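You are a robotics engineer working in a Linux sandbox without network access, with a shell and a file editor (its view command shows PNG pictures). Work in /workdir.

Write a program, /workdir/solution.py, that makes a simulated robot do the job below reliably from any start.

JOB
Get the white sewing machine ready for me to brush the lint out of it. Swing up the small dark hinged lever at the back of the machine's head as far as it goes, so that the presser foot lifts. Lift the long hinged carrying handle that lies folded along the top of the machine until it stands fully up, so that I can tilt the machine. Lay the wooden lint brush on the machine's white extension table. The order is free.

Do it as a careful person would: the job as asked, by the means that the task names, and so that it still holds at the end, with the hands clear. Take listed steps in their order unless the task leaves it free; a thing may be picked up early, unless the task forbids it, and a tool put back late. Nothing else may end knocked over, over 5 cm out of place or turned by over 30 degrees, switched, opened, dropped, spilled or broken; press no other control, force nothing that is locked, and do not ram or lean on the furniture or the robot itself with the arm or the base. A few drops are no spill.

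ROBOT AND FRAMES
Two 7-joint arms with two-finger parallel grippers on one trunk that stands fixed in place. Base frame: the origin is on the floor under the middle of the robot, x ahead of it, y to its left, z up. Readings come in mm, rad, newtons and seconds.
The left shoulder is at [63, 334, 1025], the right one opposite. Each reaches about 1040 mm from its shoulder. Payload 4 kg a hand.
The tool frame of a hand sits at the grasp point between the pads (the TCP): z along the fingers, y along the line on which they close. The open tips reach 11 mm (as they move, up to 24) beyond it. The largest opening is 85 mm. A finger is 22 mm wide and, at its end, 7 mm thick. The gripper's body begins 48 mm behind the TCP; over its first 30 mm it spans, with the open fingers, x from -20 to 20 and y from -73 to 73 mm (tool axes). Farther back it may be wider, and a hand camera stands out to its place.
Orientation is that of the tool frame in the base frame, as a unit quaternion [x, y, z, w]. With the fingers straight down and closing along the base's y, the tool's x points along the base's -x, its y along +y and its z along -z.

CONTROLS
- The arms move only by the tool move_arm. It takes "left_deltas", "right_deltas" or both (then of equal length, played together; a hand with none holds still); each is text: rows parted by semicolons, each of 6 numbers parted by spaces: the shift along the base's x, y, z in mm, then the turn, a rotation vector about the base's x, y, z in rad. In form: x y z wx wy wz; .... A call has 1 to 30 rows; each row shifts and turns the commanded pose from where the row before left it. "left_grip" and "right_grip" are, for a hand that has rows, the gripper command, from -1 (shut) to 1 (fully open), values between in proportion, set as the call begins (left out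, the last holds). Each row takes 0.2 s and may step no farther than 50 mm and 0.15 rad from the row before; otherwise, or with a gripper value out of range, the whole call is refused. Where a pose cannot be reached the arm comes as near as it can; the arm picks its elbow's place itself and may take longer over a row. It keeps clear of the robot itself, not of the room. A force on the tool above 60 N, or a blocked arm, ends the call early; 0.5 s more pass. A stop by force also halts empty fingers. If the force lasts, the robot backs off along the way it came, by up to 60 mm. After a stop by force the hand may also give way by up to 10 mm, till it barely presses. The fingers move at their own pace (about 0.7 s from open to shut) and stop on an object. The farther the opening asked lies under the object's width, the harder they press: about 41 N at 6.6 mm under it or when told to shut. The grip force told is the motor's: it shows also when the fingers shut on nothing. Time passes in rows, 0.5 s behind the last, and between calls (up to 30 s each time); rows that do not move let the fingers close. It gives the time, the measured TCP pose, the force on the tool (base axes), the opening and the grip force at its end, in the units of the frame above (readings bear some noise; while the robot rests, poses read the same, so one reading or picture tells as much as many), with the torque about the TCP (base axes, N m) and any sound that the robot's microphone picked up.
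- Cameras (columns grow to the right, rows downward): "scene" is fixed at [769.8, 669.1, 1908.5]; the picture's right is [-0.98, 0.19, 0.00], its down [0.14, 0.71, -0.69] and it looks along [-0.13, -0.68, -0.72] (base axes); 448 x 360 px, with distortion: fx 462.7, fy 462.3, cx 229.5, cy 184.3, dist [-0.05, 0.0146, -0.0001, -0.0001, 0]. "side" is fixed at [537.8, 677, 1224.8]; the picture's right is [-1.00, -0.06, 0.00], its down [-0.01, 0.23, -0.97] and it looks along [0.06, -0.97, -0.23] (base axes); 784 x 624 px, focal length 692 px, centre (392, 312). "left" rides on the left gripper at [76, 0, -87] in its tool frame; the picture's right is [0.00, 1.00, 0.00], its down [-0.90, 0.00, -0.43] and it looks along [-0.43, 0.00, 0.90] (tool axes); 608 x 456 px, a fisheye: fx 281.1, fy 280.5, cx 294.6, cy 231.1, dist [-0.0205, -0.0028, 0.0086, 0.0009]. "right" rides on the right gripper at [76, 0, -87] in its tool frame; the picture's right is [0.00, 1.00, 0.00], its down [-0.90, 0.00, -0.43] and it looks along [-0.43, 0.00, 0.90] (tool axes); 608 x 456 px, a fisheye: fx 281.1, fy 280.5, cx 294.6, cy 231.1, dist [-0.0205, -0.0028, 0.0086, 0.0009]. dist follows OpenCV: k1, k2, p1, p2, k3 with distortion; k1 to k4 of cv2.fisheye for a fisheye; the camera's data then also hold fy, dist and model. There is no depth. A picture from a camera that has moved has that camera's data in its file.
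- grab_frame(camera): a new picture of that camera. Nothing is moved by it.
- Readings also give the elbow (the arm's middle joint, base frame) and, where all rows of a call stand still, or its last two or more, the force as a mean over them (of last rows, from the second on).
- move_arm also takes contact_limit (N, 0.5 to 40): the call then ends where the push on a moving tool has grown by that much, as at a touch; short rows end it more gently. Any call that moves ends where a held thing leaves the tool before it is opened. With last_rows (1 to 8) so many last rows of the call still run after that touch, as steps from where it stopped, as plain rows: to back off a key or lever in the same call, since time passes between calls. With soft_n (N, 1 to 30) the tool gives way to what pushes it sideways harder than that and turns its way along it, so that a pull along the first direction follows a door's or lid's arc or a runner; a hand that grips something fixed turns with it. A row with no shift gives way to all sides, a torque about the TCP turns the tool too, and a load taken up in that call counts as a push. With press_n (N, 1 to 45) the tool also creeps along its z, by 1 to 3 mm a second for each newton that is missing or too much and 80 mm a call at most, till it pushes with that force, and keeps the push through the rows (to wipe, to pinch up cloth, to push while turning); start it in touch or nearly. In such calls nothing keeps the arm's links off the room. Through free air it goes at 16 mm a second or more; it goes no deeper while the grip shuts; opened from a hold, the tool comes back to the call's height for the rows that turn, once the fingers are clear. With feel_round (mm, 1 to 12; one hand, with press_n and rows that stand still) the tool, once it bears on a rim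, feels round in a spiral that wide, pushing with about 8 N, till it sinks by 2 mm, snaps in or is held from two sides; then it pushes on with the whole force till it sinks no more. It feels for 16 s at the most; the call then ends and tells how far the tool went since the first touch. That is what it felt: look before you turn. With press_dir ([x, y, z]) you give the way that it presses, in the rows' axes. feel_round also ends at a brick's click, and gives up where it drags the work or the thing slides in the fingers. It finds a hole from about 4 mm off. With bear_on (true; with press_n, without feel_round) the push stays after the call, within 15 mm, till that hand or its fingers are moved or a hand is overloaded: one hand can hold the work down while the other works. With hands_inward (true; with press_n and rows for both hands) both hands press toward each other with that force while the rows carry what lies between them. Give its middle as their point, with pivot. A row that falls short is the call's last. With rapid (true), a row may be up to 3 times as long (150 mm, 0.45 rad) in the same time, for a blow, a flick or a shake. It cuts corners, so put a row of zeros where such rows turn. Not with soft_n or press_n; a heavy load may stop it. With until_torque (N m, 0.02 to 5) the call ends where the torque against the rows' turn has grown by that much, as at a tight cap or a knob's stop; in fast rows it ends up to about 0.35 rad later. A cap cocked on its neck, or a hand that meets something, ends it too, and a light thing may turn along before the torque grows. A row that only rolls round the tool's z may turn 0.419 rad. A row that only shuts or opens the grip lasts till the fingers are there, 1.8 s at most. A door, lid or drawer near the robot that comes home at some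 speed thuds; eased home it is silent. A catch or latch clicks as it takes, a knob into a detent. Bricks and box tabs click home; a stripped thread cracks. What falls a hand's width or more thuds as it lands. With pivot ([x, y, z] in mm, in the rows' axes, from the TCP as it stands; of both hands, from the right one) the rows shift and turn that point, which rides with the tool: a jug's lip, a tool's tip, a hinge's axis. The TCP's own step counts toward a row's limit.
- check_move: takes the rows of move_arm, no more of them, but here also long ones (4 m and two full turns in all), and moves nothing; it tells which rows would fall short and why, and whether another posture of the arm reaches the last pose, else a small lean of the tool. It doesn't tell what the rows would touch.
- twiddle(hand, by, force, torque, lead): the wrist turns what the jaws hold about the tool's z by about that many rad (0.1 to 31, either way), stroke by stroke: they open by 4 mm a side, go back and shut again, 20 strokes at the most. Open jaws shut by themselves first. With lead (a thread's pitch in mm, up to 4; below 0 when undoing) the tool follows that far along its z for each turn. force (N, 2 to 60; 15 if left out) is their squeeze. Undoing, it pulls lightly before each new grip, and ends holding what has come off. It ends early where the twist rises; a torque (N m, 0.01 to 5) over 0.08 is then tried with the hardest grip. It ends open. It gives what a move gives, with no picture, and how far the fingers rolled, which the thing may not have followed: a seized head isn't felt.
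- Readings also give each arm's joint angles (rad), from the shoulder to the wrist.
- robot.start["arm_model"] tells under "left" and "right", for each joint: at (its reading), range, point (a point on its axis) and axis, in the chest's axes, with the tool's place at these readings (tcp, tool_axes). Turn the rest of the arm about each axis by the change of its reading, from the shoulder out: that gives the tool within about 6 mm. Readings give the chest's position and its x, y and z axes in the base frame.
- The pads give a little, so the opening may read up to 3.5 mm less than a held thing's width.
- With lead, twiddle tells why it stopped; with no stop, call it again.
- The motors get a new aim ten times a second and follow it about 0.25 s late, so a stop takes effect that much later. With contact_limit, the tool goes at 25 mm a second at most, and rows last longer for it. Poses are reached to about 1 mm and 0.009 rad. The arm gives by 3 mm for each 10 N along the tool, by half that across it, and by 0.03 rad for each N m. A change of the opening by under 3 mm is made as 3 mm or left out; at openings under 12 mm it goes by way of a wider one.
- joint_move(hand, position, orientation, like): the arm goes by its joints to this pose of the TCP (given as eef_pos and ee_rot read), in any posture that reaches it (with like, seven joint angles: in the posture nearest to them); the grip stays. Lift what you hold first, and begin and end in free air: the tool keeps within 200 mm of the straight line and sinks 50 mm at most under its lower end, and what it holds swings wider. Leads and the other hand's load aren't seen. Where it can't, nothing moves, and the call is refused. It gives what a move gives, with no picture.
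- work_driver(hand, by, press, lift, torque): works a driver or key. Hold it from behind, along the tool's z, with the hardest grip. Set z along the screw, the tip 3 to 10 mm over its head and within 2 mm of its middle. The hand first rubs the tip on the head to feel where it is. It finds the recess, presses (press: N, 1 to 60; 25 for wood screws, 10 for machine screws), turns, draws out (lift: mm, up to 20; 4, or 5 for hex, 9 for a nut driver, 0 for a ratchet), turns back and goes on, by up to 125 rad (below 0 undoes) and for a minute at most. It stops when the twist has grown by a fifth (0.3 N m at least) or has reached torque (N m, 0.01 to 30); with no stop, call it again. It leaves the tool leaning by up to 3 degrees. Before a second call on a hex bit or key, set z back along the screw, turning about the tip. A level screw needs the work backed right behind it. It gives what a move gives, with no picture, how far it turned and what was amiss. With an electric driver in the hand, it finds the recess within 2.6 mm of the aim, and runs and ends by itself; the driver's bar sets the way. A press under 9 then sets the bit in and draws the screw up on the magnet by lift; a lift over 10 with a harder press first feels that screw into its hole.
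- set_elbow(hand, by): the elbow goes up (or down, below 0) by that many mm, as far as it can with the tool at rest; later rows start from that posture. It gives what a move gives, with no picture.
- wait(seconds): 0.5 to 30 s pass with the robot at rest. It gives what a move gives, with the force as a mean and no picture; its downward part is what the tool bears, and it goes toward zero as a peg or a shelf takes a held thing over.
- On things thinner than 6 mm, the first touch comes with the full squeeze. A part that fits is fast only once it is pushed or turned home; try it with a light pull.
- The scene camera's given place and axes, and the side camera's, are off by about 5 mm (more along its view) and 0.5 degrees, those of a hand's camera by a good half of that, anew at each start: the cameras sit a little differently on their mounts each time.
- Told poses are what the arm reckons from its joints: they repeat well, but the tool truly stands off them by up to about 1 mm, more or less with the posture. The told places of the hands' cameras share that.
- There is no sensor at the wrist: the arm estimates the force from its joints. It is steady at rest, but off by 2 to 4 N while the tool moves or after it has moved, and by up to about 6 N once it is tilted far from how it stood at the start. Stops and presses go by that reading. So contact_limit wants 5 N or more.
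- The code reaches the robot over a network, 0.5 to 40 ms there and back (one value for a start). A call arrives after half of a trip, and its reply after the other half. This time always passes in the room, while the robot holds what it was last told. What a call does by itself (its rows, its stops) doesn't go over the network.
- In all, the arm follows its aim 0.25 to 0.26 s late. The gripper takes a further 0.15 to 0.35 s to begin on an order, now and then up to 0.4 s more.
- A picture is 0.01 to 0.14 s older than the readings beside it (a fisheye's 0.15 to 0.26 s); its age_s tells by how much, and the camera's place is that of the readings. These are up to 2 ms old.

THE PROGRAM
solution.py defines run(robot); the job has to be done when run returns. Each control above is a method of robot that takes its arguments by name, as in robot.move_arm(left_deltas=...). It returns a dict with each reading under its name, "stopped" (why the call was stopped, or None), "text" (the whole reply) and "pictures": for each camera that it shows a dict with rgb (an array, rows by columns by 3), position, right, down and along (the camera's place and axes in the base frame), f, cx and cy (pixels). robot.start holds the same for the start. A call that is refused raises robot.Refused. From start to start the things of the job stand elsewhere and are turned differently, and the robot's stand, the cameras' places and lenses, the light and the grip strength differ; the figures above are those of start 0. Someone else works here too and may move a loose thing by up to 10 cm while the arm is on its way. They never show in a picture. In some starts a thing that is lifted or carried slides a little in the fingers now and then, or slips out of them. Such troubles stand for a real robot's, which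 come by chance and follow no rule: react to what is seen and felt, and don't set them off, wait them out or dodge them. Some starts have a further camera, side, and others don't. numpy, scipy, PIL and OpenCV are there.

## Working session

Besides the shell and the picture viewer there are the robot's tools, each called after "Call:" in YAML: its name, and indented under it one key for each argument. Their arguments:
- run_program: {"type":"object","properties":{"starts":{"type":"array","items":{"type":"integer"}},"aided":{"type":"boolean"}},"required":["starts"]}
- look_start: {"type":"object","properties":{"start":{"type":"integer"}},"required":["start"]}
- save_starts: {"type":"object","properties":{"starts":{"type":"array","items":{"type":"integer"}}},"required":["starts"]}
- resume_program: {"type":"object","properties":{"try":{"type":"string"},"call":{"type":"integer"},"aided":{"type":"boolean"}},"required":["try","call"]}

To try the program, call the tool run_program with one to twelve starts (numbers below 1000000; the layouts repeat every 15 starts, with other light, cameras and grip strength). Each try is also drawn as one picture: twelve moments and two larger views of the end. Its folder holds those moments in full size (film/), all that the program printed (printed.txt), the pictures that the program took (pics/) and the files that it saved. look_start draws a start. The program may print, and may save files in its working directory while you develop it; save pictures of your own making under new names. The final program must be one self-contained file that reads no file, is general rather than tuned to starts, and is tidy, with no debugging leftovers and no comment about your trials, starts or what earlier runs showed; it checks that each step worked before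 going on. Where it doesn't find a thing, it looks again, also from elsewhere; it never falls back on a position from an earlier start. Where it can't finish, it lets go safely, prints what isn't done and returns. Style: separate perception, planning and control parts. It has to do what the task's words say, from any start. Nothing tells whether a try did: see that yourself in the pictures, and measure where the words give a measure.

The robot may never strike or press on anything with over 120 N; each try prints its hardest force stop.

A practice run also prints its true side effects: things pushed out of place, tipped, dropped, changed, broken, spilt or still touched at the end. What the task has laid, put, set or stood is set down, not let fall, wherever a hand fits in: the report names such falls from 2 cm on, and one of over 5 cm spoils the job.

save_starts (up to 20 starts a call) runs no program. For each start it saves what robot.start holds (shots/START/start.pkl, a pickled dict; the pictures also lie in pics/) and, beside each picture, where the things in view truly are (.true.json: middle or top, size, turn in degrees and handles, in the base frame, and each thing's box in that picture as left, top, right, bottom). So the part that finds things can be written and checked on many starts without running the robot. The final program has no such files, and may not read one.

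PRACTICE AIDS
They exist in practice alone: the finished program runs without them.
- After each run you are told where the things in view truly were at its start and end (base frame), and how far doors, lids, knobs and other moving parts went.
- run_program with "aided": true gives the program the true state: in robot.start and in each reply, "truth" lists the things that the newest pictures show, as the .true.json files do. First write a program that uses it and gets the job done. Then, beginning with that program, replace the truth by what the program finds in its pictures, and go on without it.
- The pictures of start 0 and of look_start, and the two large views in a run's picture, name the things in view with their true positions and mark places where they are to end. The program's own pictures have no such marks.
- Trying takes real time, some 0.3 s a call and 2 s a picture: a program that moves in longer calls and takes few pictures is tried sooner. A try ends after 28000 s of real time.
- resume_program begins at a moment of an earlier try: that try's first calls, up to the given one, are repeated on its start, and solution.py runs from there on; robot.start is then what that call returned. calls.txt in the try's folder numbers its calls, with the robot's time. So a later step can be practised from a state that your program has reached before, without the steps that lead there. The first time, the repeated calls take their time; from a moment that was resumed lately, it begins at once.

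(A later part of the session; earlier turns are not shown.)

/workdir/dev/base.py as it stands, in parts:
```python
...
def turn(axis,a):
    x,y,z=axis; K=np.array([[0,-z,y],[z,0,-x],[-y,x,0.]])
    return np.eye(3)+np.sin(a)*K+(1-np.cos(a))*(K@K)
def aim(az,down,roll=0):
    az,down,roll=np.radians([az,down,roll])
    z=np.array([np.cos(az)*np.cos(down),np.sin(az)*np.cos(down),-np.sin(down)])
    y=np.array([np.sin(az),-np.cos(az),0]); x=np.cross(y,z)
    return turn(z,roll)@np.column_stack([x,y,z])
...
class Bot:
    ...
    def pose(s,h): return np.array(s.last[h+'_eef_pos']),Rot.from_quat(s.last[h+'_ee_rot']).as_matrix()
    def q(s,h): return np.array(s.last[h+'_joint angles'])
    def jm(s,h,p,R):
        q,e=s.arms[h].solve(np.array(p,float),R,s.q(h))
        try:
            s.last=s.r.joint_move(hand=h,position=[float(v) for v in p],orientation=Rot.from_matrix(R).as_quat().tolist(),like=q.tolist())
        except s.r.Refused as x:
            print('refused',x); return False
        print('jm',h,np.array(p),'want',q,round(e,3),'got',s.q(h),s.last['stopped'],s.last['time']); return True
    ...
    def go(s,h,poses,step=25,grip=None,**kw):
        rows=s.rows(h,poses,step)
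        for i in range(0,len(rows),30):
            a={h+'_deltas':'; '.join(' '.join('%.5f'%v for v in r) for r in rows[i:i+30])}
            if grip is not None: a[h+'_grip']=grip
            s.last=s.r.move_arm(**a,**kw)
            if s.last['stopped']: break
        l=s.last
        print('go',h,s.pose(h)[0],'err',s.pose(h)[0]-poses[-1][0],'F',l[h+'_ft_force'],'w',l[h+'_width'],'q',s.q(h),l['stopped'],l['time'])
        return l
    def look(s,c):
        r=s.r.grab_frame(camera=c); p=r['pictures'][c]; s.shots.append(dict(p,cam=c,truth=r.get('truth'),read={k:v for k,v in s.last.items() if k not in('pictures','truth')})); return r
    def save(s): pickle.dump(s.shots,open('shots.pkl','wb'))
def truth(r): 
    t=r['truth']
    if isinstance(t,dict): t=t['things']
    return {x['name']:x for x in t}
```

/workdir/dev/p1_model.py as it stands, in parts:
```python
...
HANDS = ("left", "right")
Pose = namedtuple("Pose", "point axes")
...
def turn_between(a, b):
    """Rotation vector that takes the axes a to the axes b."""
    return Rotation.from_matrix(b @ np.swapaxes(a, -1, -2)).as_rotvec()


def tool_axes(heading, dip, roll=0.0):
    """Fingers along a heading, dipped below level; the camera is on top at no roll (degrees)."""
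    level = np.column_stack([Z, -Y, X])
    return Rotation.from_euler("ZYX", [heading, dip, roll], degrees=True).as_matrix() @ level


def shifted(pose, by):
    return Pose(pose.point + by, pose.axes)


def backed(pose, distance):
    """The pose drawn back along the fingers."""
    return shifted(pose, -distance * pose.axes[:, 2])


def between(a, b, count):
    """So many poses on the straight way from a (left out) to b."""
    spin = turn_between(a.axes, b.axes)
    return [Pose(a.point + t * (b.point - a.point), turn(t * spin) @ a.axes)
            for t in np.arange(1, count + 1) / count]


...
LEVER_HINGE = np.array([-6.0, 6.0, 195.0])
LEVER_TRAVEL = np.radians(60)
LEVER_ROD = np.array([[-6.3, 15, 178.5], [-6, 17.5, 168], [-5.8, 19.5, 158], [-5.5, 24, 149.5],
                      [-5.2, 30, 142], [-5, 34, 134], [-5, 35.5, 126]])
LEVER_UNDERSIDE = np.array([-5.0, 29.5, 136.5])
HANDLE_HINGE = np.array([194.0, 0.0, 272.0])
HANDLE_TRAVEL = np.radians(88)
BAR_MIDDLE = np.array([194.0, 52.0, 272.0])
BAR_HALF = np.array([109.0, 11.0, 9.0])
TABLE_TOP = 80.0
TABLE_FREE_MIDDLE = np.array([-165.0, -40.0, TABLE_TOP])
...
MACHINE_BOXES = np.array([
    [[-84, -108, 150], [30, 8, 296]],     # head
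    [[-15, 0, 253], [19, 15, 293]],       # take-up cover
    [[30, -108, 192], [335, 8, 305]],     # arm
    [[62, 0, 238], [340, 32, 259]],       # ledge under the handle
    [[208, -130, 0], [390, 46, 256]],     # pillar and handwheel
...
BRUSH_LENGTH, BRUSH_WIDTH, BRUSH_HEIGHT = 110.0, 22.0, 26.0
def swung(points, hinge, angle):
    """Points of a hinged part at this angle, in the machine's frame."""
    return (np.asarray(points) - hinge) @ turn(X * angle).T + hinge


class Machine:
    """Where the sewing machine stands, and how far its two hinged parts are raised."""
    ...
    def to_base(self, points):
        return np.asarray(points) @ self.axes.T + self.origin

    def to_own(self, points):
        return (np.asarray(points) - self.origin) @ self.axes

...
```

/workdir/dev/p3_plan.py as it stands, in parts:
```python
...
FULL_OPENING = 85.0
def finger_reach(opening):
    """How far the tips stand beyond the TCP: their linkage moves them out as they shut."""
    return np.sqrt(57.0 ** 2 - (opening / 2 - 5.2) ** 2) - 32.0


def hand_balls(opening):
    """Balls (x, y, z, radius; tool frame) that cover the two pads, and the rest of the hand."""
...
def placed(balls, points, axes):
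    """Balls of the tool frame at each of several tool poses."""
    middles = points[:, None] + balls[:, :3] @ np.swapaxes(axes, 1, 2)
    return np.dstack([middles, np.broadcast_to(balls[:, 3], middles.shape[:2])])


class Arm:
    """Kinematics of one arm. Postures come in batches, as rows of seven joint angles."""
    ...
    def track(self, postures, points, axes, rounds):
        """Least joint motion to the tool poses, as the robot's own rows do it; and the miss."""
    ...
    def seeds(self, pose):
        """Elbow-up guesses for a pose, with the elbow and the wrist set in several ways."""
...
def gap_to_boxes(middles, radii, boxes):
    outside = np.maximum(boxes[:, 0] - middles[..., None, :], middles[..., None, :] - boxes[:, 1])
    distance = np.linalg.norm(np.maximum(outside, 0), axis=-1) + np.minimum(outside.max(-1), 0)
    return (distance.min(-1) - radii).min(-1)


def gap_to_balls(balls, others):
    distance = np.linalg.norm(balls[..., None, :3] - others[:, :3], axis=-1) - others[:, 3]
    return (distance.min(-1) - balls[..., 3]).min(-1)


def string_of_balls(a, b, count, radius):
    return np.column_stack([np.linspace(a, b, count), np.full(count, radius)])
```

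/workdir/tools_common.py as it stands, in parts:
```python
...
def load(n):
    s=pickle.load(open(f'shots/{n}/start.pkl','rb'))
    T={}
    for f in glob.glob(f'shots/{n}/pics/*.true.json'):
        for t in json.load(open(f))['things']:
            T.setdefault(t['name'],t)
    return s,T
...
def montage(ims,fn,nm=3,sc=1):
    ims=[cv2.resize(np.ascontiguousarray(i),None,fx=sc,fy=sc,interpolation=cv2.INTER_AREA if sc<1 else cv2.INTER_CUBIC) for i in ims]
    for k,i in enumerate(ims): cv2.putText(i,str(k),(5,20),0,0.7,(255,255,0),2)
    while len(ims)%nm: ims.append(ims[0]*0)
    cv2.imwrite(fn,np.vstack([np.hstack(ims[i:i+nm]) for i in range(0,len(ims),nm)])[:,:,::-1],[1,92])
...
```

View /workdir/v/a.jpg

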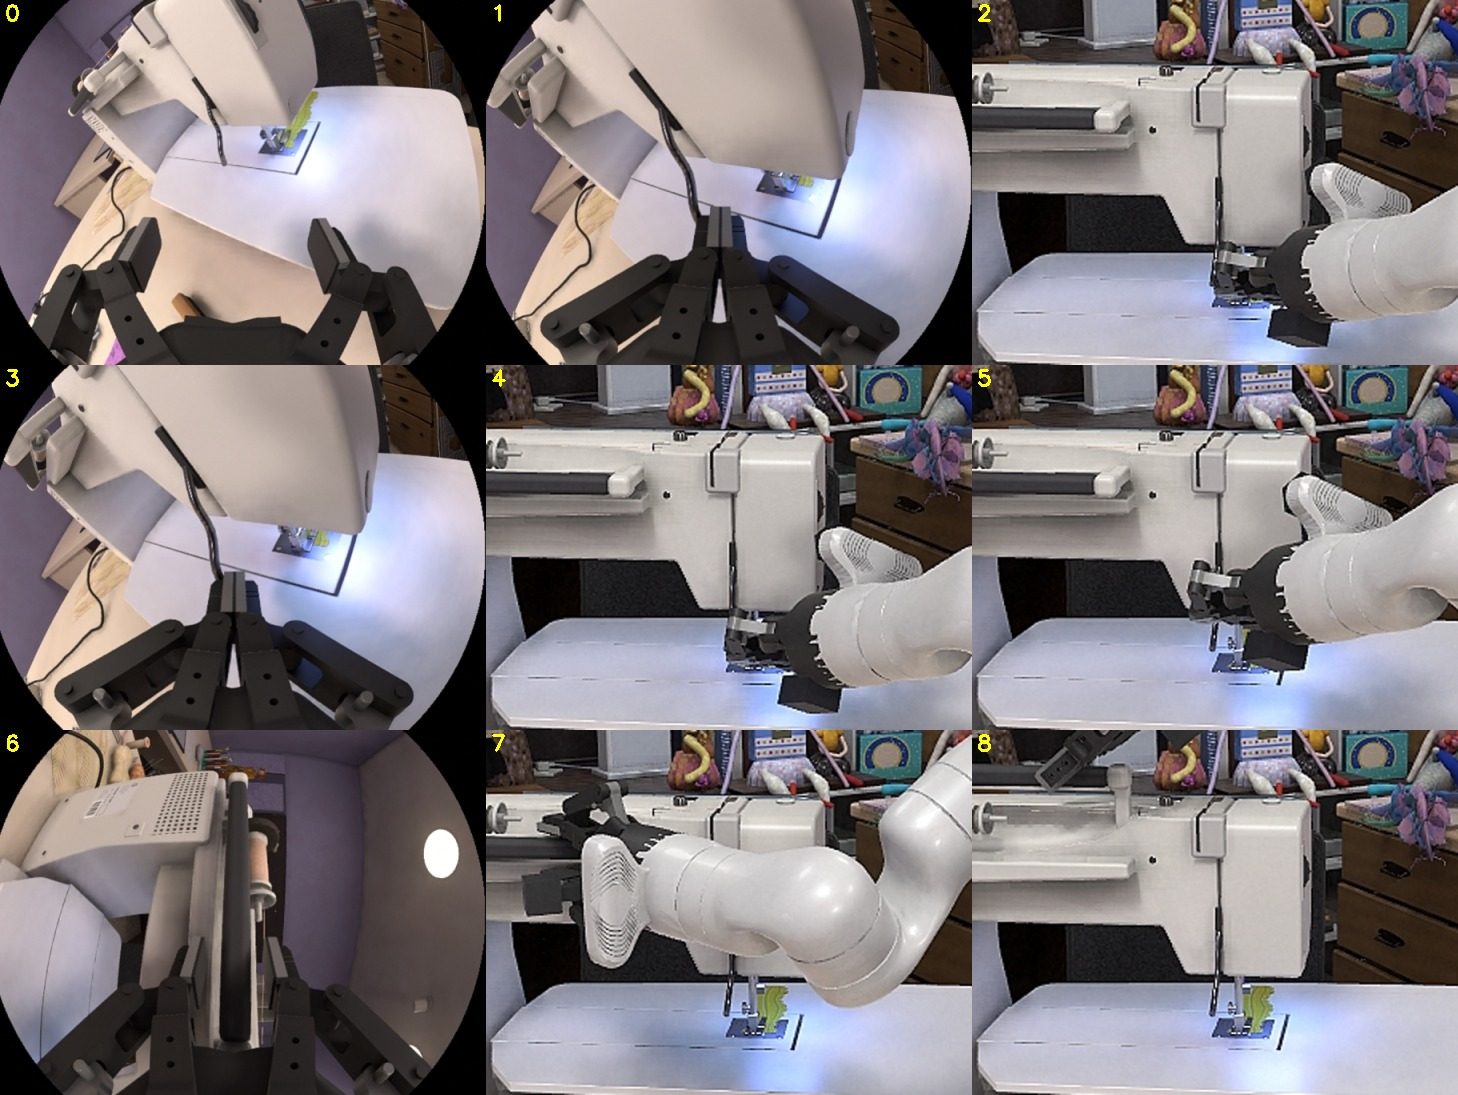

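```bash
cd /workdir; cat > dev/t2.py <<'E'
exec(open('dev/p1_model.py').read()+open('dev/p3_plan.py').read())
rod=np.column_stack([LEVER_ROD,np.full(7,4.)])
for op in (60,85):
  pads,rest=hand_balls(op); res=[]; allb=np.vstack([pads,rest])
  for az,dip,roll in product([-15,-20,-25,-30,-35,-40],[10,15,20,25,30],[-30,-15,0,15,30]):
    R=tool_axes(az,dip,roll)
    edge=np.array([11,op/2,finger_reach(op)-17])
    P=[swung(LEVER_UNDERSIDE,LEVER_HINGE,a)-R@edge for a in np.radians([0,10,20,30,40,60])]
    best=None
    for g in (8,10,12,14,16):
      for dz in (0,4,8):
        E=P[0]+R[:,1]*g-Z*dz
        A=np.array([E-R[:,2]*d for d in (0,10,20,40,80)])
        B=placed(allb,np.vstack([P,A]),np.tile(R,(11,1,1)))
        c=min(gap_to_boxes(B[...,:3],B[...,3],MACHINE_BOXES).min(),gap_to_balls(B[6:],rod).min())
        if best is None or c>best[0]: best=(round(float(c),1),g,dz)
    res.append((az,best[0],dip,roll,best[1],best[2]))
  for az in [-15,-20,-25,-30,-35,-40]:
    print(op,az,sorted([r[1:] for r in res if r[0]==az])[::-1][:5])
E
python3 dev/t2.py
```

```text
60 -15 [(5.5, 10, 30, 8, 4), (5.0, 15, 15, 8, 4), (2.6, 20, 15, 8, 8), (2.0, 10, 15, 8, 0), (1.0, 15, 30, 8, 0)]
60 -20 [(9.4, 10, 30, 14, 0), (7.5, 15, 15, 10, 4), (7.3, 20, 15, 8, 8), (6.7, 15, 30, 10, 8), (4.6, 20, 30, 8, 4)]
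60 -25 [(11.3, 10, 30, 16, 0), (11.2, 15, 30, 14, 8), (10.3, 20, 15, 12, 8), (9.0, 15, 15, 10, 4), (8.4, 20, 30, 10, 8)]
60 -30 [(13.4, 20, 15, 14, 8), (13.4, 15, 30, 16, 8), (12.3, 20, 30, 16, 8), (11.3, 10, 30, 16, 4), (11.1, 25, 15, 12, 8)]
60 -35 [(15.1, 20, 15, 16, 8), (13.8, 20, 30, 16, 8), (13.7, 25, 30, 16, 8), (13.7, 25, 15, 16, 8), (13.4, 15, 30, 16, 8)]
60 -40 [(14.8, 20, 15, 16, 8), (14.7, 25, 15, 16, 8), (14.1, 15, 15, 16, 4), (14.0, 30, 15, 16, 8), (13.5, 20, 30, 16, 8)]
85 -15 [(8.8, 10, 30, 10, 8), (6.8, 15, 30, 8, 8), (6.0, 15, 15, 8, 4), (5.8, 20, 30, 8, 8), (4.3, 20, 15, 8, 8)]
85 -20 [(11.5, 10, 30, 16, 4), (10.6, 15, 30, 12, 8), (9.2, 15, 15, 10, 4), (8.5, 20, 30, 10, 8), (7.5, 20, 15, 12, 8)]
85 -25 [(13.4, 15, 30, 16, 8), (12.9, 10, 30, 16, 4), (12.3, 20, 30, 14, 8), (11.0, 15, 15, 12, 4), (10.3, 20, 15, 12, 8)]
85 -30 [(14.1, 20, 30, 16, 8), (13.4, 20, 15, 14, 8), (13.4, 15, 30, 16, 8), (12.7, 15, 15, 14, 4), (12.7, 10, 30, 16, 4)]
85 -35 [(15.1, 20, 15, 16, 8), (14.4, 15, 15, 16, 4), (13.8, 20, 30, 16, 8), (13.7, 25, 30, 16, 8), (13.7, 25, 15, 16, 8)]
85 -40 [(14.9, 15, 15, 16, 8), (14.8, 20, 15, 16, 8), (14.7, 25, 15, 16, 8), (14.0, 30, 15, 16, 8), (13.7, 10, 15, 16, 0)]
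```

```bash
cd /workdir; sed -i "s/,'q',s.q(h),l\['stopped'\],l\['time'\])/,(l['stopped'] or '')[:200],l['time'])/" dev/base.py; cat > dev/e3.py <<'E'
def run(robot):
    b=Bot(robot); T=truth(robot.start)
    O=np.array(T['carrying handle']['pivot'])-[190,0,272]
    h='right'
    def state(r=None):
        T=truth(r or b.last); print('   ->',[(T[k].get('now'),T[k].get('pivot')) for k in ('presser foot lever',) if k in T],[l for l in b.last['text'].split('\n') if 'sound' in l or 'heard' in l])
    p,R=b.pose('left'); b.go('left',[([330,430,1200],R)],step=45)
    R=aim(-30,20,15); edge=np.array([11,42.5,11-17.])
    LH=np.array([-6,6,195.]); U=np.array([1,23.5,-58.5]); X=np.array([1.,0,0])
    P=lambda a: O+LH+turn(X,np.radians(a))@U-R@edge
    E=P(0)+R[:,1]*14-[0,0,8]
    b.jm(h,O+[-160,170,380],R)
    b.go(h,[(E-R[:,2]*100,R)]); b.look(h)
    b.go(h,[(E,R)],step=10,contact_limit=10); b.look(h); b.look('side'); state()
    for a in [-4,0,5,15,25,35,45,50,54,57,60,62,64]:
        b.go(h,[(P(a),R)],step=3,contact_limit=15); state()
        if a in(25,60): b.look(h); b.look('side')
    b.go(h,[(P(50),R)],step=3); state()
    b.go(h,[(P(50)-R[:,2]*100,R)],step=10); b.look(h); state(b.look('side'))
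    b.save()
E
cat dev/base.py dev/e3.py > solution.py
```

```text
(no output)
```

Call:
run_program:
  starts: [0]
  aided: true

```text
start 0: the program ran to its end; ended at 38 s after 28 calls; force stops 0; side effects: none; picture: runs/004_start0/film.png
truly, at the start (base frame, mm): presser foot lever middle [694.0, -226.0, 904.0], turned to 0.5 degrees (shut 0.0, open 60.0); carrying handle middle [892.0, -203.0, 1022.0], turned to -0.0 degrees (shut 0.0, open 88.0); lint brush middle [698.0, -43.0, 763.0], turned -11.0 degrees; extension table top top [550.0, -290.0, 830.0], turned 180.0 degrees; foot pressure wheel middle [637.0, -252.0, 993.0], turned to 0.0 degrees (shut 0.0, open 90.0); start-stop key middle [655.0, -315.0, 1041.0], slid to -0.0 (shut 0.0, open 2.0)
truly, at the end (base frame, mm): presser foot lever middle [694.0, -200.0, 940.0], turned to 60.0 degrees (shut 0.0, open 60.0); carrying handle middle [892.0, -203.0, 1022.0], turned to -0.0 degrees (shut 0.0, open 88.0); lint brush middle [698.0, -43.0, 763.0], turned -11.0 degrees; extension table top top [550.0, -290.0, 830.0], turned 180.0 degrees; foot pressure wheel middle [637.0, -252.0, 993.0], turned to 0.0 degrees (shut 0.0, open 90.0); presser foot middle [682.0, -277.0, 869.0], slid to 9.0 (shut 0.0, open 9.0); needle bar middle [681.0, -292.0, 880.0], slid to 0.2 (shut 0.0, open 27.0); presser foot sole middle [682.0, -290.0, 841.0], slid to 2.1 (shut 0.0, open 2.0); extension table middle [682.0, -291.0, 790.0], turned 180.0 degrees; start-stop key middle [655.0, -315.0, 1041.0], slid to -0.0 (shut 0.0, open 2.0); feed dogs middle [682.0, -289.0, 828.0], slid to 0.0 (shut -3.0, open 3.0); thread tension knob middle [749.0, -300.0, 1044.0], turned to 60.0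 degrees (shut 0.0, open 120.0); upper mermaid body piece middle [678.0, -344.0, 831.0], its own corners [[694.0, -282.0, 831.0], [662.0, -282.0, 831.0], [664.0, -401.0, 831.0], [701.0, -388.0, 831.0]], 100% lying open; teal tail piece middle [694.0, 113.0, 750.0], its own corners [[722.0, 225.0, 750.0], [639.0, 213.0, 750.0], [688.0, 8.0, 750.0], [746.0, 16.0, 750.0]], 100% lying open; spool cap middle [893.0, -232.0, 1039.0], turned 90.0 degrees; sewing machine middle [835.0, -270.0, 906.0], turned 180.0 degrees
truly, parts that move: presser foot lever turns from 0 (shut) to 60 (open) degrees: 0.5 at the start, 0.5 to 60 on the way, 60 at the end; carrying handle turns from 0 (shut) to 88 (open) degrees: -0 at the start, -0 to -0 on the way, -0 at the end; foot pressure wheel turns from 0 (shut) to 90 (open) degrees: 0 at the start, 0 to 0 on the way, 0 at the end; start-stop key slides from 0 (shut) to 2 (open) mm: -0 at the start, -0 to -0 on the way, -0 at the end; thread tension knob turns from 0 (shut) to 120 (open) degrees: 60 at the start, 60 to 60 on the way, 60 at the end; needle bar slides from 0 (shut) to 27 (open) mm: 0 at the start, 0 to 0.2 on the way, 0.2 at the end; presser foot slides from 0 (shut) to 9 (open) mm: 0.1 at the start, 0.1 to 9 on the way, 9 at the end; presser foot sole slides from 0 (shut) to 2 (open) mm: 1.8 at the start, 1.8 to 2.1 on the way, 2.1 at the end
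go left [ 329.6  430.2 1199.7] err [-0.4  0.2 -0.3] F [0.8, 0.9, -1.2] w 85.2  2.9
jm right [ 540.  -80. 1130.] want [ 1.04  0.47 -0.    1.66 -1.87 -1.39  0.78] 0.0 got [ 1.04  0.46 -0.01  1.66 -1.87 -1.39  0.79] None 12.9
go right [ 632.4 -149.9  907.7] err [-0.33 -0.43  0.1 ] F [-0.3, -0.1, -2.2] w 85.2  15.6
go right [ 714.4 -195.7  873.2] err [ 0.29  0.76 -0.19] F [-1.4, 1.1, -2.0] w 85.2  20.1
   -> [(0.5, [693.0, -244.0, 945.0])] []
go right [ 721.7 -189.7  883.2] err [-0.24 -0.2  -0.1 ] F [-1.7, 0.7, -1.4] w 85.2  21.6
   -> [(0.5, [693.0, -244.0, 945.0])] []
go right [ 721.8 -185.2  885.6] err [-0.14  0.17  0.8 ] F [-2.5, 1.6, -0.3] w 85.2  22.5
   -> [(1.3, [693.0, -244.0, 945.0])] []
go right [ 721.5 -180.3  886.8] err [-0.44  0.06 -0.27] F [-2.8, 0.3, -1.4] w 85.2  23.4
   -> [(5.7, [693.0, -244.0, 945.0])] []
go right [ 721.9 -170.8  892.7] err [-0.04  0.23 -0.18] F [-1.7, 1.0, -1.6] w 85.2  24.7
   -> [(15.8, [693.0, -244.0, 945.0])] []
go right [ 722.3 -162.7  900.3] err [0.36 0.14 0.09] F [-0.6, 0.0, -2.3] w 85.2  26.0
   -> [(26.2, [693.0, -244.0, 945.0])] []
go right [ 721.9 -156.3  908.7] err [-0.04 -0.24 -0.16] F [-1.0, -1.1, -2.6] w 85.2  27.4
   -> [(35.0, [693.0, -244.0, 945.0])] []
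go right [ 722.  -150.7  918.6] err [0.06 0.18 0.05] F [-1.2, -0.3, -1.6] w 85.2  28.7
   -> [(59.7, [693.0, -244.0, 945.0])] ['heard: click']
go right [ 721.3 -148.6  923.7] err [-0.64  0.35  0.  ] F [-0.9, -0.6, -3.1] w 85.2  29.6
   -> [(59.7, [693.0, -244.0, 945.0])] []
go right [ 722.3 -148.4  928. ] err [ 0.36 -0.67  0.07] F [-0.8, 0.2, -3.3] w 85.2  30.5
   -> [(59.7, [693.0, -244.0, 945.0])] []
go right [ 721.7 -146.8  930.9] err [-0.24  0.2  -0.25] F [-0.6, 0.2, -3.9] w 85.2  31.4
   -> [(59.7, [693.0, -244.0, 945.0])] []
go right [ 721.4 -146.8  935.1] err [-0.54 -0.35  0.7 ] F [-1.4, -0.4, -2.9] w 85.2  32.3
   -> [(60.0, [693.0, -244.0, 945.0])] []
go right [ 721.9 -146.3  935. ] err [-0.04 -0.12 -1.59] F [-2.4, -1.3, -4.4] w 85.2  33.0
   -> [(60.0, [693.0, -244.0, 945.0])] []
go right [ 721.4 -146.3  935.4] err [-0.54 -0.32 -3.38] F [-2.5, -2.2, -10.6] w 85.2  34.0
   -> [(60.0, [693.0, -244.0, 945.0])] []
go right [ 722.9 -148.   929.3] err [0.96 0.95 5.6 ] F [-1.0, 1.1, -0.2] w 85.2  35.6
   -> [(60.0, [693.0, -244.0, 945.0])] []
go right [ 640.8 -101.8  957.8] err [ 0.24  0.16 -0.1 ] F [0.7, 0.3, -2.2] w 85.2  38.1
   -> [(60.0, [693.0, -244.0, 945.0])] []
```

```bash
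cd /workdir; cat runs/004_start0/printed.txt | tr -d '\n' | sed -e 's/go /\n/g' | cut -c1-330; python3 -c "
from tools_common import *
S=pickle.load(open('runs/004_start0/shots.pkl','rb'))
montage([S[i]['rgb'] for i in [0,1,3,5,7]],'v/a.jpg',3,.8)
"
```

```text
left [ 329.6  430.2 1199.7] err [-0.4  0.2 -0.3] F [0.8, 0.9, -1.2] w 85.2  2.9jm right [ 540.  -80. 1130.] want [ 1.04  0.47 -0.    1.66 -1.87 -1.39  0.78] 0.0 got [ 1.04  0.46 -0.01  1.66 -1.87 -1.39  0.79] None 12.9
right [ 632.4 -149.9  907.7] err [-0.33 -0.43  0.1 ] F [-0.3, -0.1, -2.2] w 85.2  15.6
right [ 714.4 -195.7  873.2] err [ 0.29  0.76 -0.19] F [-1.4, 1.1, -2.0] w 85.2  20.1   -> [(0.5, [693.0, -244.0, 945.0])] []
right [ 721.7 -189.7  883.2] err [-0.24 -0.2  -0.1 ] F [-1.7, 0.7, -1.4] w 85.2  21.6   -> [(0.5, [693.0, -244.0, 945.0])] []
right [ 721.8 -185.2  885.6] err [-0.14  0.17  0.8 ] F [-2.5, 1.6, -0.3] w 85.2  22.5   -> [(1.3, [693.0, -244.0, 945.0])] []
right [ 721.5 -180.3  886.8] err [-0.44  0.06 -0.27] F [-2.8, 0.3, -1.4] w 85.2  23.4   -> [(5.7, [693.0, -244.0, 945.0])] []
right [ 721.9 -170.8  892.7] err [-0.04  0.23 -0.18] F [-1.7, 1.0, -1.6] w 85.2  24.7   -> [(15.8, [693.0, -244.0, 945.0])] []
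right [ 722.3 -162.7  900.3] err [0.36 0.14 0.09] F [-0.6, 0.0, -2.3] w 85.2  26.0   -> [(26.2, [693.0, -244.0, 945.0])] []
right [ 721.9 -156.3  908.7] err [-0.04 -0.24 -0.16] F [-1.0, -1.1, -2.6] w 85.2  27.4   -> [(35.0, [693.0, -244.0, 945.0])] []
right [ 722.  -150.7  918.6] err [0.06 0.18 0.05] F [-1.2, -0.3, -1.6] w 85.2  28.7   -> [(59.7, [693.0, -244.0, 945.0])] ['heard: click']
right [ 721.3 -148.6  923.7] err [-0.64  0.35  0.  ] F [-0.9, -0.6, -3.1] w 85.2  29.6   -> [(59.7, [693.0, -244.0, 945.0])] []
right [ 722.3 -148.4  928. ] err [ 0.36 -0.67  0.07] F [-0.8, 0.2, -3.3] w 85.2  30.5   -> [(59.7, [693.0, -244.0, 945.0])] []
right [ 721.7 -146.8  930.9] err [-0.24  0.2  -0.25] F [-0.6, 0.2, -3.9] w 85.2  31.4   -> [(59.7, [693.0, -244.0, 945.0])] []
right [ 721.4 -146.8  935.1] err [-0.54 -0.35  0.7 ] F [-1.4, -0.4, -2.9] w 85.2  32.3   -> [(60.0, [693.0, -244.0, 945.0])] []
right [ 721.9 -146.3  935. ] err [-0.04 -0.12 -1.59] F [-2.4, -1.3, -4.4] w 85.2  33.0   -> [(60.0, [693.0, -244.0, 945.0])] []
right [ 721.4 -146.3  935.4] err [-0.54 -0.32 -3.38] F [-2.5, -2.2, -10.6] w 85.2  34.0   -> [(60.0, [693.0, -244.0, 945.0])] []
right [ 722.9 -148.   929.3] err [0.96 0.95 5.6 ] F [-1.0, 1.1, -0.2] w 85.2  35.6   -> [(60.0, [693.0, -244.0, 945.0])] []
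right [ 640.8 -101.8  957.8] err [ 0.24  0.16 -0.1 ] F [0.7, 0.3, -2.2] w 85.2  38.1   -> [(60.0, [693.0, -244.0, 945.0])] []
```

View /workdir/v/a.jpg

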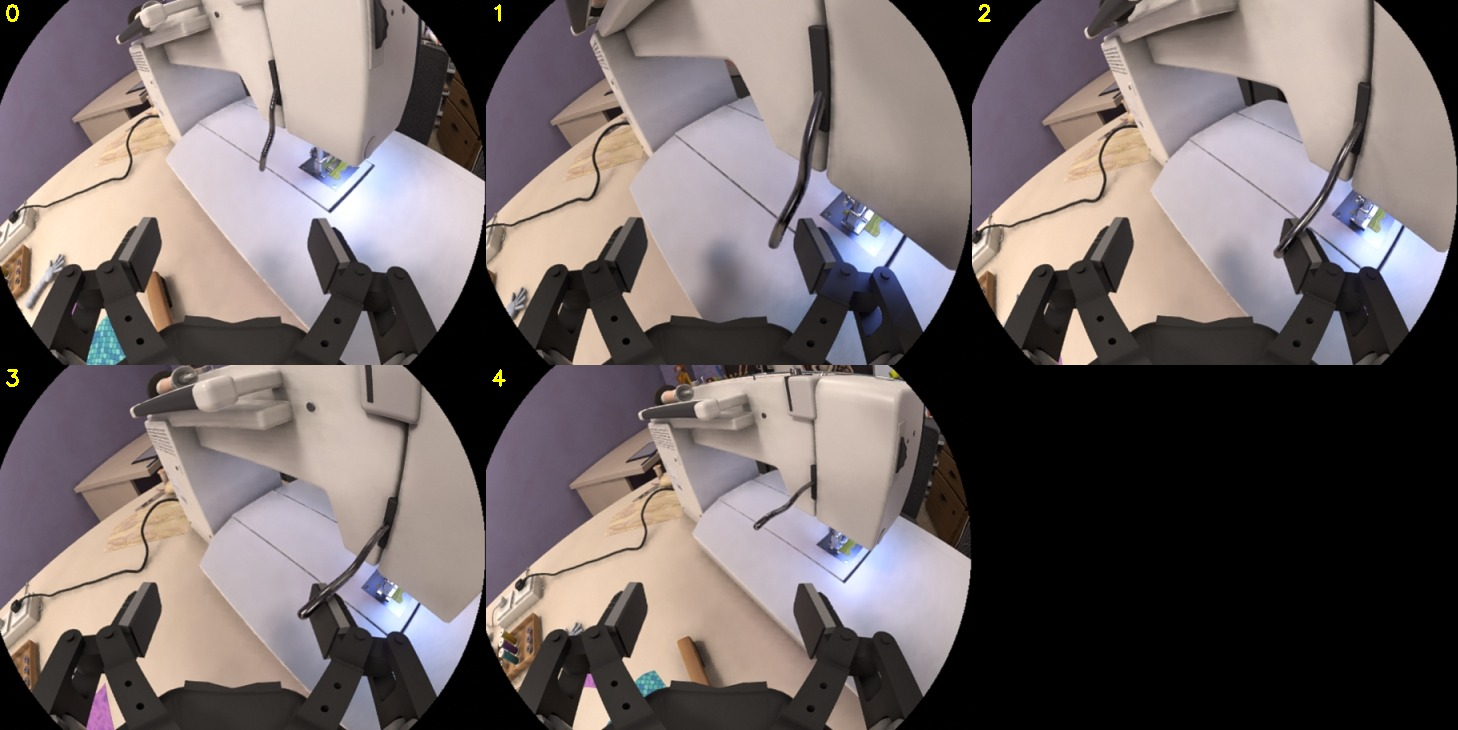

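```bash
cd /workdir; cat > dev/p4_plan.py <<'E'
class Room:
    """What one arm has to keep off: the desk, the machine and the rest of the robot."""

    def __init__(self, machine, robot_balls, worked=None):
        self.machine = machine
        parts = {"lever": self._lever_balls(machine.lever),
                 "handle": self._handle_balls(machine.handle)}
        own = np.vstack([balls for name, balls in parts.items() if name != worked])
        own[:, :3] = machine.to_base(own[:, :3])
        self.balls = np.vstack([own, robot_balls])

    @staticmethod
    def _lever_balls(angle):
        rod = swung(LEVER_ROD, LEVER_HINGE, angle)
        return string_of_balls(rod[0], rod[-1], 5, 7)

    @staticmethod
    def _handle_balls(angle):
        middle, half = swung(BAR_MIDDLE, HANDLE_HINGE, angle), X * (BAR_HALF[0] + 10)
        return string_of_balls(middle - half, middle + half, 12, 15)

    def gap(self, balls, clutter=0.0):
        """Least free space round each set of balls, with clutter so high on the desk."""
        own = self.machine.to_own(balls[..., :3])
        return np.min([gap_to_boxes(own, balls[..., 3], MACHINE_BOXES),
                       gap_to_balls(balls, self.balls),
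                       (own[..., 2] - balls[..., 3]).min(-1) - clutter], axis=0)


# A stroke is the tool's way through one step: a dict of named legs in their order. The arm
# travels by its joints to the first pose, and goes from there on straight lines.
Leg = namedtuple("Leg", "poses opening")
Plan = namedtuple("Plan", "hand posture stroke")

STAND_OFF = 100.0
HANDLE_FORK = 46.0
HANDLE_PLAY = HANDLE_FORK / 2 - BAR_HALF[2]
RELEASE_OPENING = 50.0


def survey_strokes(machine):
    """Places behind the head from which a hand's camera sees lever, handle and table."""
    for point, heading, dip in (([-70, 190, 290], -50, 12), ([10, 210, 290], -80, 12),
                                ([-130, 150, 310], -30, 20), ([110, 200, 290], -115, 12)):
        pose = machine.pose(Pose(np.array(point, float), tool_axes(heading, dip)))
        yield {"ready": Leg([pose], FULL_OPENING)}


def lever_strokes(machine):
    """One open finger slips in behind the lever, and the edge of its pad lifts it."""
    for (heading, dip, roll), side in product(((30, 20, 15), (40, 20, 15), (25, 15, 30)), (1, -1)):
        axes = tool_axes(-90 + side * (90 - heading), dip, side * roll)
        edge = axes @ [11, side * FULL_OPENING / 2, finger_reach(FULL_OPENING) - 17]
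        arc = [machine.pose(Pose(swung(LEVER_UNDERSIDE, LEVER_HINGE, angle) - edge, axes))
               for angle in np.append(np.linspace(0, LEVER_TRAVEL - 0.08, 8), LEVER_TRAVEL + 0.08)]
        behind = shifted(arc[0], 14 * side * arc[0].axes[:, 1] - 8 * Z)
        under = shifted(arc[-2], -10 * Z)
        yield {"ready": Leg([backed(behind, STAND_OFF)], FULL_OPENING),
               "enter": Leg([behind], FULL_OPENING),
               "swing": Leg(arc[:-1], FULL_OPENING),
               "seat": Leg(arc[-1:], FULL_OPENING),
               "leave": Leg([under, backed(under, STAND_OFF)], FULL_OPENING)}


def handle_strokes(machine):
    """The fingers fork the bar loosely and turn with it; the lower pad does the lifting."""
    for heading, side in product((40, 55, 30, 75), (1, -1)):
        axes = tool_axes(-90 + side * (90 - heading), 0, -90 * side)
        tips = BAR_MIDDLE - 55 * side * X - heading / 20 * Y
        tcp = tips - finger_reach(HANDLE_FORK) * axes[:, 2]

        def fork(angle, lift):
            return machine.pose(Pose(swung(tcp + lift * Z, HANDLE_HINGE, angle),
                                     turn(X * angle) @ axes))

        nearly_up = HANDLE_TRAVEL - 0.08
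        first = min(machine.handle, nearly_up)
        around, free = fork(first, 0), fork(HANDLE_TRAVEL, 0)
        yield {"ready": Leg([backed(around, STAND_OFF)], FULL_OPENING),
               "enter": Leg([around], HANDLE_FORK),
               "swing": Leg([fork(angle, HANDLE_PLAY)
                             for angle in np.linspace(first, nearly_up, 15)], HANDLE_FORK),
               "seat": Leg([fork(HANDLE_TRAVEL, HANDLE_PLAY + 7)], HANDLE_FORK),
               "leave": Leg([free, backed(free, STAND_OFF)], HANDLE_FORK)}


Grip = namedtuple("Grip", "cost heading dip lean along opening")


def brush_grips(brush):
    """Ways to pinch the brush across its back. Steep, square and central ones cost least."""
    for way, skew, dip, lean, along, opening in product(
            (0, 180), (0, -15, 15, -30, 30, -45, 45), (80, 65, 52, 42, 35, 30),
            (0, -20, 20, -35, 35), (0, -15, -30), (FULL_OPENING, 55.0)):
        if abs(skew) <= 15 or opening == FULL_OPENING:
            cost = ((80 - dip) / 5 + abs(skew) / 2 + abs(lean) / 1.2 + abs(along) / 3
                    + (FULL_OPENING - opening) / 6)
            yield Grip(cost, np.degrees(brush.yaw) + way + skew, dip, lean, along, opening)


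def gripping(grip, foot, heading, lean):
    """Tool pose whose pads pinch a thing that lies at foot, just clear of the surface."""
    lengthwise = tool_axes(heading, 0)[:, 2]
    axes = turn(lengthwise * np.radians(lean)) @ tool_axes(heading, grip.dip)
    corners = [[sx * 11, sy * (opening / 2 + 7), finger_reach(opening)] for sx, sy, opening
               in product((-1, 1), (-1, 1), np.linspace(BRUSH_WIDTH, grip.opening, 4))]
    height = 4.0 - (np.array(corners) @ axes[2]).min()
    pinched = foot + 0.7 * BRUSH_HEIGHT * Z
    return Pose(pinched + axes[:, 2] * (height - 0.7 * BRUSH_HEIGHT) / axes[2, 2], axes)


def pick_legs(brush, grip):
    lengthwise = np.array([np.cos(brush.yaw), np.sin(brush.yaw), 0])
    lengthwise *= np.sign(lengthwise @ tool_axes(grip.heading, 0)[:, 2])
    grasp = gripping(grip, brush.foot + grip.along * lengthwise, grip.heading, grip.lean)
    near = shifted(backed(grasp, 25), 30 * Z)
    return {"ready": Leg([shifted(backed(near, 60), 35 * Z)], FULL_OPENING),
            "near": Leg([near], grip.opening),
            "grasp": Leg([grasp], grip.opening)}


def place_legs(machine, grip, spot, heading):
    foot = machine.to_base(spot) + grip.along * tool_axes(heading, 0)[:, 2]
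    down = gripping(grip, foot, heading, grip.lean)
    return {"cross": Leg([shifted(down, 18 * Z)], 0.0),
            "lower": Leg([down], 0.0),
            "leave": Leg([shifted(backed(down, 25), 30 * Z),
                          shifted(backed(down, 85), 65 * Z)], RELEASE_OPENING)}


def carry_legs(machine, grasp, over):
    """Low over the desk up to the table's rim, and only there up to the table's height."""
    start, end = machine.to_own(grasp.point), machine.to_own(over.point)
    if start[2] > TABLE_TOP:
        return {"lift": Leg([shifted(grasp, 18 * Z)], 0.0)}
    beside = np.array([end[0], MACHINE_BOXES[-1, 1, 1] + 105, start[2] + 35])
    return {"lift": Leg([shifted(grasp, 35 * Z)], 0.0),
            "carry": Leg([Pose(machine.to_base(beside), over.axes)], 0.0),
            "rise": Leg([Pose(machine.to_base([*beside[:2], end[2] + 12]), over.axes)], 0.0)}


class Planner:
    """Chooses the hand, the stroke and the arm's posture, and finds free ways between postures."""

    WRIST_RANGE = (270.0, 728.0)
    JOINT_SLACK = 0.1
    LINK_GAP = 15.0
    TRAVEL_GAP = 30.0
    CLUTTER = 30.0

    def __init__(self, start):
        self.arms = {hand: Arm(start, hand) for hand in HANDS}
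        self.random = np.random.default_rng(0)

    def parked(self, hand):
        """The arm folded up in front of its own shoulder, turned a little outward."""
        arm = self.arms[hand]
        outward = 0.35 * np.sign(arm.shoulder[1] * arm.joint_axes[0, 2])
        return np.array([outward, -0.3, 0.0, 1.7, 0.0, 1.0, 0.0])

    def room(self, hand, machine, worked=None, other_posture=None):
        other = other_hand(hand)
        posture = self.parked(other) if other_posture is None else other_posture
        balls = [part[0] for part in self.arms[other].balls(posture[None], FULL_OPENING)]
        balls.append(string_of_balls(self.arms[other].shoulder - 280 * Z,
                                     self.arms[other].shoulder, 5, 60))
        balls.append(string_of_balls([-20, 0, 750], [-20, 0, 1600], 15, 60))
        return Room(machine, np.vstack(balls), worked)

    def stretch(self, hand, legs):
        """Least and greatest distance from the shoulder to the wrist along the legs."""
        arm = self.arms[hand]
        length = np.linalg.norm(arm.tcp - arm.joints[5])
        spans = [np.linalg.norm(backed(pose, length).point - arm.shoulder)
                 for leg in legs.values() for pose in leg.poses]
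        return min(spans), max(spans)

    def in_reach(self, hand, legs):
        least, most = self.stretch(hand, legs)
        return self.WRIST_RANGE[0] < least and most < self.WRIST_RANGE[1]

    @staticmethod
    def samples(legs):
        """Close-set poses along the legs, each with its opening."""
        last = None
        for leg in legs.values():
            for pose in leg.poses:
                steps = [pose] if last is None else between(last, pose, step_count(last, pose, 25, 0.15))
                yield from ((step, leg.opening) for step in steps)
                last = pose

    def hand_is_clear(self, room, legs, margin):
        return all(room.gap(placed(np.vstack(hand_balls(opening)), pose.point[None],
                                   pose.axes[None]), -margin)[0] > margin
                   or self._only_pads_are_close(room, pose, opening, margin)
                   for pose, opening in self.samples(legs))

    @staticmethod
    def _only_pads_are_close(room, pose, opening, margin):
        pads, rest = (placed(balls, pose.point[None], pose.axes[None]) for balls in hand_balls(opening))
        return room.gap(pads)[0] > 0 and room.gap(rest)[0] > margin

    def plans(self, hand, room, stroke, now):
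        """Postures from which the arm can follow the whole stroke, the handiest first."""
        arm, samples = self.arms[hand], list(self.samples(stroke))
        first = samples[0][0]
        starts, _ = arm.track(np.vstack([now, arm.seeds(first)]), *first, rounds=25)
        starts = (starts + np.pi) % (2 * np.pi) - np.pi
        postures, slack, gap = starts, np.full(len(starts), 0.5), np.full(len(starts), 80.0)
        for pose, opening in samples:
            moved, miss = arm.track(postures, *pose, rounds=3)
            slack = np.minimum(slack, arm.slack(moved))
            gap = np.minimum(gap, room.gap(arm.balls(moved, opening)[2], self.CLUTTER))
            good = ((miss < 1.5) & (np.abs(moved - postures).max(1) < 0.7)
                    & (slack > self.JOINT_SLACK) & (gap > self.LINK_GAP))
            if not good.any():
                return []
            starts, postures, slack, gap = starts[good], moved[good], slack[good], gap[good]
        cost = np.linalg.norm(starts - now, axis=1) - 3 * slack - gap / 40
        return [Plan(hand, starts[i], stroke) for i in np.argsort(cost)[:2]]

    def machine_plans(self, machine, strokes, worked, postures, hands):
        """Plans for strokes at the machine; hands are tried in the order given."""
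        for stroke, hand in product(strokes, hands):
            room = self.room(hand, machine, worked)
            if self.in_reach(hand, stroke) and self.hand_is_clear(room, stroke, 4):
                yield from self.plans(hand, room, stroke, postures[hand])

    def brush_plans(self, machine, brush, postures, hands):
        """Plans that pick the brush up and lay it on the free part of the extension table."""
        options = []
        rooms = {hand: self.room(hand, machine) for hand in hands}
        tools = {hand: self.arms[hand].pose(postures[hand]) for hand in hands}
        for grip in brush_grips(brush):
            pick = pick_legs(brush, grip)
            ready = pick["ready"].poses[0]
            for hand in (hand for hand in hands if self.in_reach(hand, pick)):
                strain = max(0, self.stretch(hand, pick)[1] - 680) / 8
                way = np.linalg.norm(ready.point - tools[hand].point)
                spin = np.linalg.norm(turn_between(tools[hand].axes, ready.axes))
                options.append((grip.cost + strain + min(way / 60, 4) + 3 * spin, hand, grip, pick))
        for _, hand, grip, pick in sorted(options, key=lambda option: option[0]):
            room, now = rooms[hand], postures[hand]
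            if self.hand_is_clear(room, pick, 6) and self.plans(hand, room, pick, now):
                for stroke in self._deliveries(machine, hand, room, grip, pick):
                    yield from self.plans(hand, room, stroke, now)

    def _deliveries(self, machine, hand, room, grip, pick):
        """Whole strokes for one pick. The hand turns as little as it can against the arm."""
        grasp, shoulder = pick["grasp"].poses[0], self.arms[hand].shoulder
        picked_at = grip.heading - bearing(grasp.point - shoulder)
        picked_at = np.clip((picked_at + 180) % 360 - 180, -120, 120)
        for rimward, extra in product((15, 60), (0, -25, 25, -50, 50, -80, 80, -120, 120)):
            spot = TABLE_FREE_MIDDLE + rimward * Y
            heading = bearing(machine.to_base(spot) - shoulder) + picked_at + extra
            place = place_legs(machine, grip, spot, heading)
            stroke = {**pick, **carry_legs(machine, grasp, place["cross"].poses[0]), **place}
            if self.in_reach(hand, stroke) and self.hand_is_clear(room, stroke, 6):
                yield stroke

    def route(self, hand, room, start, goal):
        """Postures that lead from start to goal through free air, or None."""
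        arm = self.arms[hand]

        def gaps(postures):
            return room.gap(np.concatenate(arm.balls(postures, FULL_OPENING), 1), self.CLUTTER)

        end_gaps = gaps(np.array([start, goal])) - 3

        def is_free(stops):
            way = np.vstack([np.linspace(a, b, 2 + int(np.abs(b - a).max() / 0.04))
                             for a, b in zip(stops, stops[1:])])
            from_ends = np.abs(way[:, None] - [start, goal]).max(-1)
            needed = np.minimum((end_gaps + 40 * from_ends).min(1), self.TRAVEL_GAP)
            return (gaps(way) >= needed).all()

        if is_free([start, goal]):
            return [goal]
        for spread in np.linspace(0.1, 0.9, 150):
            via = start + self.random.uniform(0.2, 0.8) * (goal - start)
            via += self.random.normal(0, spread, 7)
            if arm.slack(via) > self.JOINT_SLACK and is_free([start, via, goal]):
                return [via, goal]
        return None


def other_hand(hand):
    return HANDS[1 - HANDS.index(hand)]


def bearing(direction):
    return np.degrees(np.arctan2(direction[1], direction[0]))


def step_count(a, b, longest, widest):
    """Steps from pose a to pose b, none longer or turning wider than given."""
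    return int(np.ceil(max(np.linalg.norm(b.point - a.point) / longest,
                           np.linalg.norm(turn_between(a.axes, b.axes)) / widest, 1e-6)))


E
cat > dev/t3.py <<'E'
import sys,time; sys.path[:0]=['.']
from tools_common import load
exec(open('dev/p1_model.py').read()+'Brush=namedtuple("Brush","foot yaw")\n'+open('dev/p3_plan.py').read()+open('dev/p4_plan.py').read())
np.set_printoptions(precision=1,suppress=True,linewidth=200)
for n in range(15):
    s,T=load(n); m=Machine(np.array(T['carrying handle']['pivot'])-[190,0,272],0)
    b=Brush(np.array(T['lint brush']['centre'])-13*Z,np.radians(T['lint brush']['yaw']))
    P=Planner(s); q={h:np.array(s[h+'_joint angles']) for h in HANDS}; hands=['right','left']; out=f'{n:2d}'
    for name in ['survey','lever','handle','brush','survey']:
        t=time.time()
        if name=='brush': g=P.brush_plans(m,b,q,hands)
        else: st=list(globals()[name+'_strokes'](m)); g=P.machine_plans(m,st,name,q,hands)
        p=next(g,None)
        if p is None: out+=f' | {name} NONE'; continue
        o=other_hand(p.hand); r0=P.route(o,P.room(o,m,None,q[p.hand]),q[o],P.parked(o)); q[o]=P.parked(o)
        r=P.route(p.hand,P.room(p.hand,m),q[p.hand],p.posture)
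        qq=p.posture[None]
        for pose,_ in P.samples(p.stroke): qq,_=P.arms[p.hand].track(qq,*pose,rounds=3)
        trav=np.abs(p.posture-q[p.hand]).max()
        q[p.hand]=qq[0]; hands=[p.hand,o]
        if name=='lever': m.lever=LEVER_TRAVEL
        if name=='handle': m.handle=HANDLE_TRAVEL
        if name=='brush':
            g=p.stroke['grasp'].poses[0]; d=p.stroke['lower'].poses[0]
            info='dip %.0f head %.0f(%.0f) lean %.1f ->%.0f %s'%(np.degrees(np.arcsin(-g.axes[2,2])),bearing(g.axes[:,2]),np.degrees(b.yaw),g.axes[2,1],bearing(d.axes[:,2]),m.to_own(d.point).round())
        else: info=[i for i,x in enumerate(st) if x is p.stroke][0]
        out+=f' | {name[:3]} {p.hand[0]} {info} r{r0 and len(r0)}{r and len(r)} d{trav:.1f} {time.time()-t:.1f}s'
    print(out)
E
python3 dev/t3.py
```

```text
 0 | sur r 0 r11 d3.4 0.1s | lev r 0 r11 d0.9 0.1s | han r 0 r11 d2.0 0.1s | bru r dip 80 head -11(-11) lean 0.0 ->-54 [-166.  -23.  110.] r12 d0.8 0.6s | sur r 0 r12 d1.1 0.0s
 1 | sur r 0 r11 d4.2 0.1s | lev r 0 r11 d1.0 0.1s | han r 0 r11 d1.9 0.1s | bru l dip 30 head -16(164) lean 0.0 ->-46 [-174.  -15.  106.] r11 d1.4 0.5s | sur l 0 r11 d1.0 0.0s
 2 | sur r 0 r11 d4.5 0.1s | lev r 0 r12 d3.3 0.1s | han r 0 r11 d2.0 0.1s | bru l dip 65 head -53(-53) lean -0.0 ->-98 [-164.  -19.  111.] r11 d1.3 0.6s | sur r 0 r12 d1.9 0.2s
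 3 | sur r 0 r11 d3.7 0.1s | lev r 0 r11 d0.9 0.1s | han r 0 r11 d2.0 0.1s | bru l dip 42 head -55(-55) lean 0.0 ->-91 [-165.  -13.  109.] r11 d1.5 0.5s | sur l 0 r11 d1.1 0.0s
 4 | sur r 0 r11 d3.3 0.1s | lev r 0 r11 d0.9 0.1s | han r 0 r11 d2.0 0.1s | bru r dip 52 head 8(-172) lean -0.0 ->-32 [-173.  -20.  110.] r12 d0.7 0.5s | sur r 0 r11 d0.8 0.0s
 5 | sur r 0 r12 d4.4 0.1s | lev r 0 r11 d0.9 0.1s | han r 0 r11 d1.9 0.1s | bru l dip 42 head -26(-26) lean 0.0 ->-57 [-171.  -15.  109.] r11 d1.2 0.5s | sur l 0 r11 d0.8 0.0s
 6 | sur l 0 r11 d2.2 0.0s | lev l 0 r12 d2.3 0.3s | han l 0 r12 d0.9 0.1s | bru l dip 65 head -18(-18) lean 0.0 ->-51 [-169.  -20.  111.] r12 d0.8 0.5s | sur l 0 r12 d2.1 0.1s
 7 | sur r 0 r11 d1.3 0.0s | lev r 0 r12 d1.6 0.2s | han r 0 r11 d1.2 0.1s | bru r dip 52 head -37(-37) lean 0.0 ->-60 [-170.  -17.  110.] r12 d1.4 0.6s | sur r 0 r11 d0.6 0.0s
 8 | sur r 0 r12 d3.6 0.1s | lev r 0 r11 d0.9 0.1s | han r 0 r11 d2.0 0.1s | bru r dip 80 head -37(-37) lean 0.0 ->-50 [-166.  -23.  110.] r12 d0.8 0.5s | sur r 0 r12 d1.1 0.0s
 9 | sur r 0 r11 d3.7 0.0s | lev r 0 r11 d0.9 0.1s | han r 0 r11 d2.0 0.1s | bru l dip 65 head -13(-13) lean -0.0 ->-54 [-169.  -20.  111.] r11 d1.3 0.5s | sur l 0 r12 d1.8 0.1s
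10 | sur r 0 r11 d4.3 0.1s | lev r 0 r11 d1.0 0.1s | han r 0 r11 d2.0 0.1s | bru r dip 65 head 45(45) lean 0.0 ->33 [-170.  -28.  111.] r12 d0.9 0.6s | sur r 0 r12 d2.0 0.5s
11 | sur r 0 r11 d3.3 0.0s | lev r 0 r11 d0.8 0.1s | han r 0 r11 d2.0 0.1s | bru r dip 52 head -8(-8) lean 0.0 ->-35 [-173.  -20.  110.] r12 d0.8 0.5s | sur r 0 r11 d0.8 0.0s
12 | sur r 0 r11 d3.3 0.1s | lev r 0 r11 d0.8 0.1s | han r 0 r11 d2.0 0.1s | bru r dip 65 head 13(13) lean 0.0 ->-8 [-171.  -24.  111.] r12 d0.7 0.5s | sur r 0 r12 d2.0 0.1s
13 | sur r 0 r11 d3.5 0.1s | lev r 0 r11 d0.9 0.1s | han r 0 r11 d2.0 0.1s | bru r dip 65 head 31(-149) lean -0.0 ->11 [-171.  -26.  111.] r11 d2.4 0.5s | sur r 0 r12 d2.2 0.4s
14 | sur r 0 r11 d3.5 0.0s | lev r 0 r11 d0.9 0.1s | han r 0 r11 d1.9 0.1s | bru l dip 42 head -87(93) lean -0.0 ->-94 [-164.  -13.  109.] r11 d1.6 0.6s | sur l 0 r11 d1.5 0.0s
```

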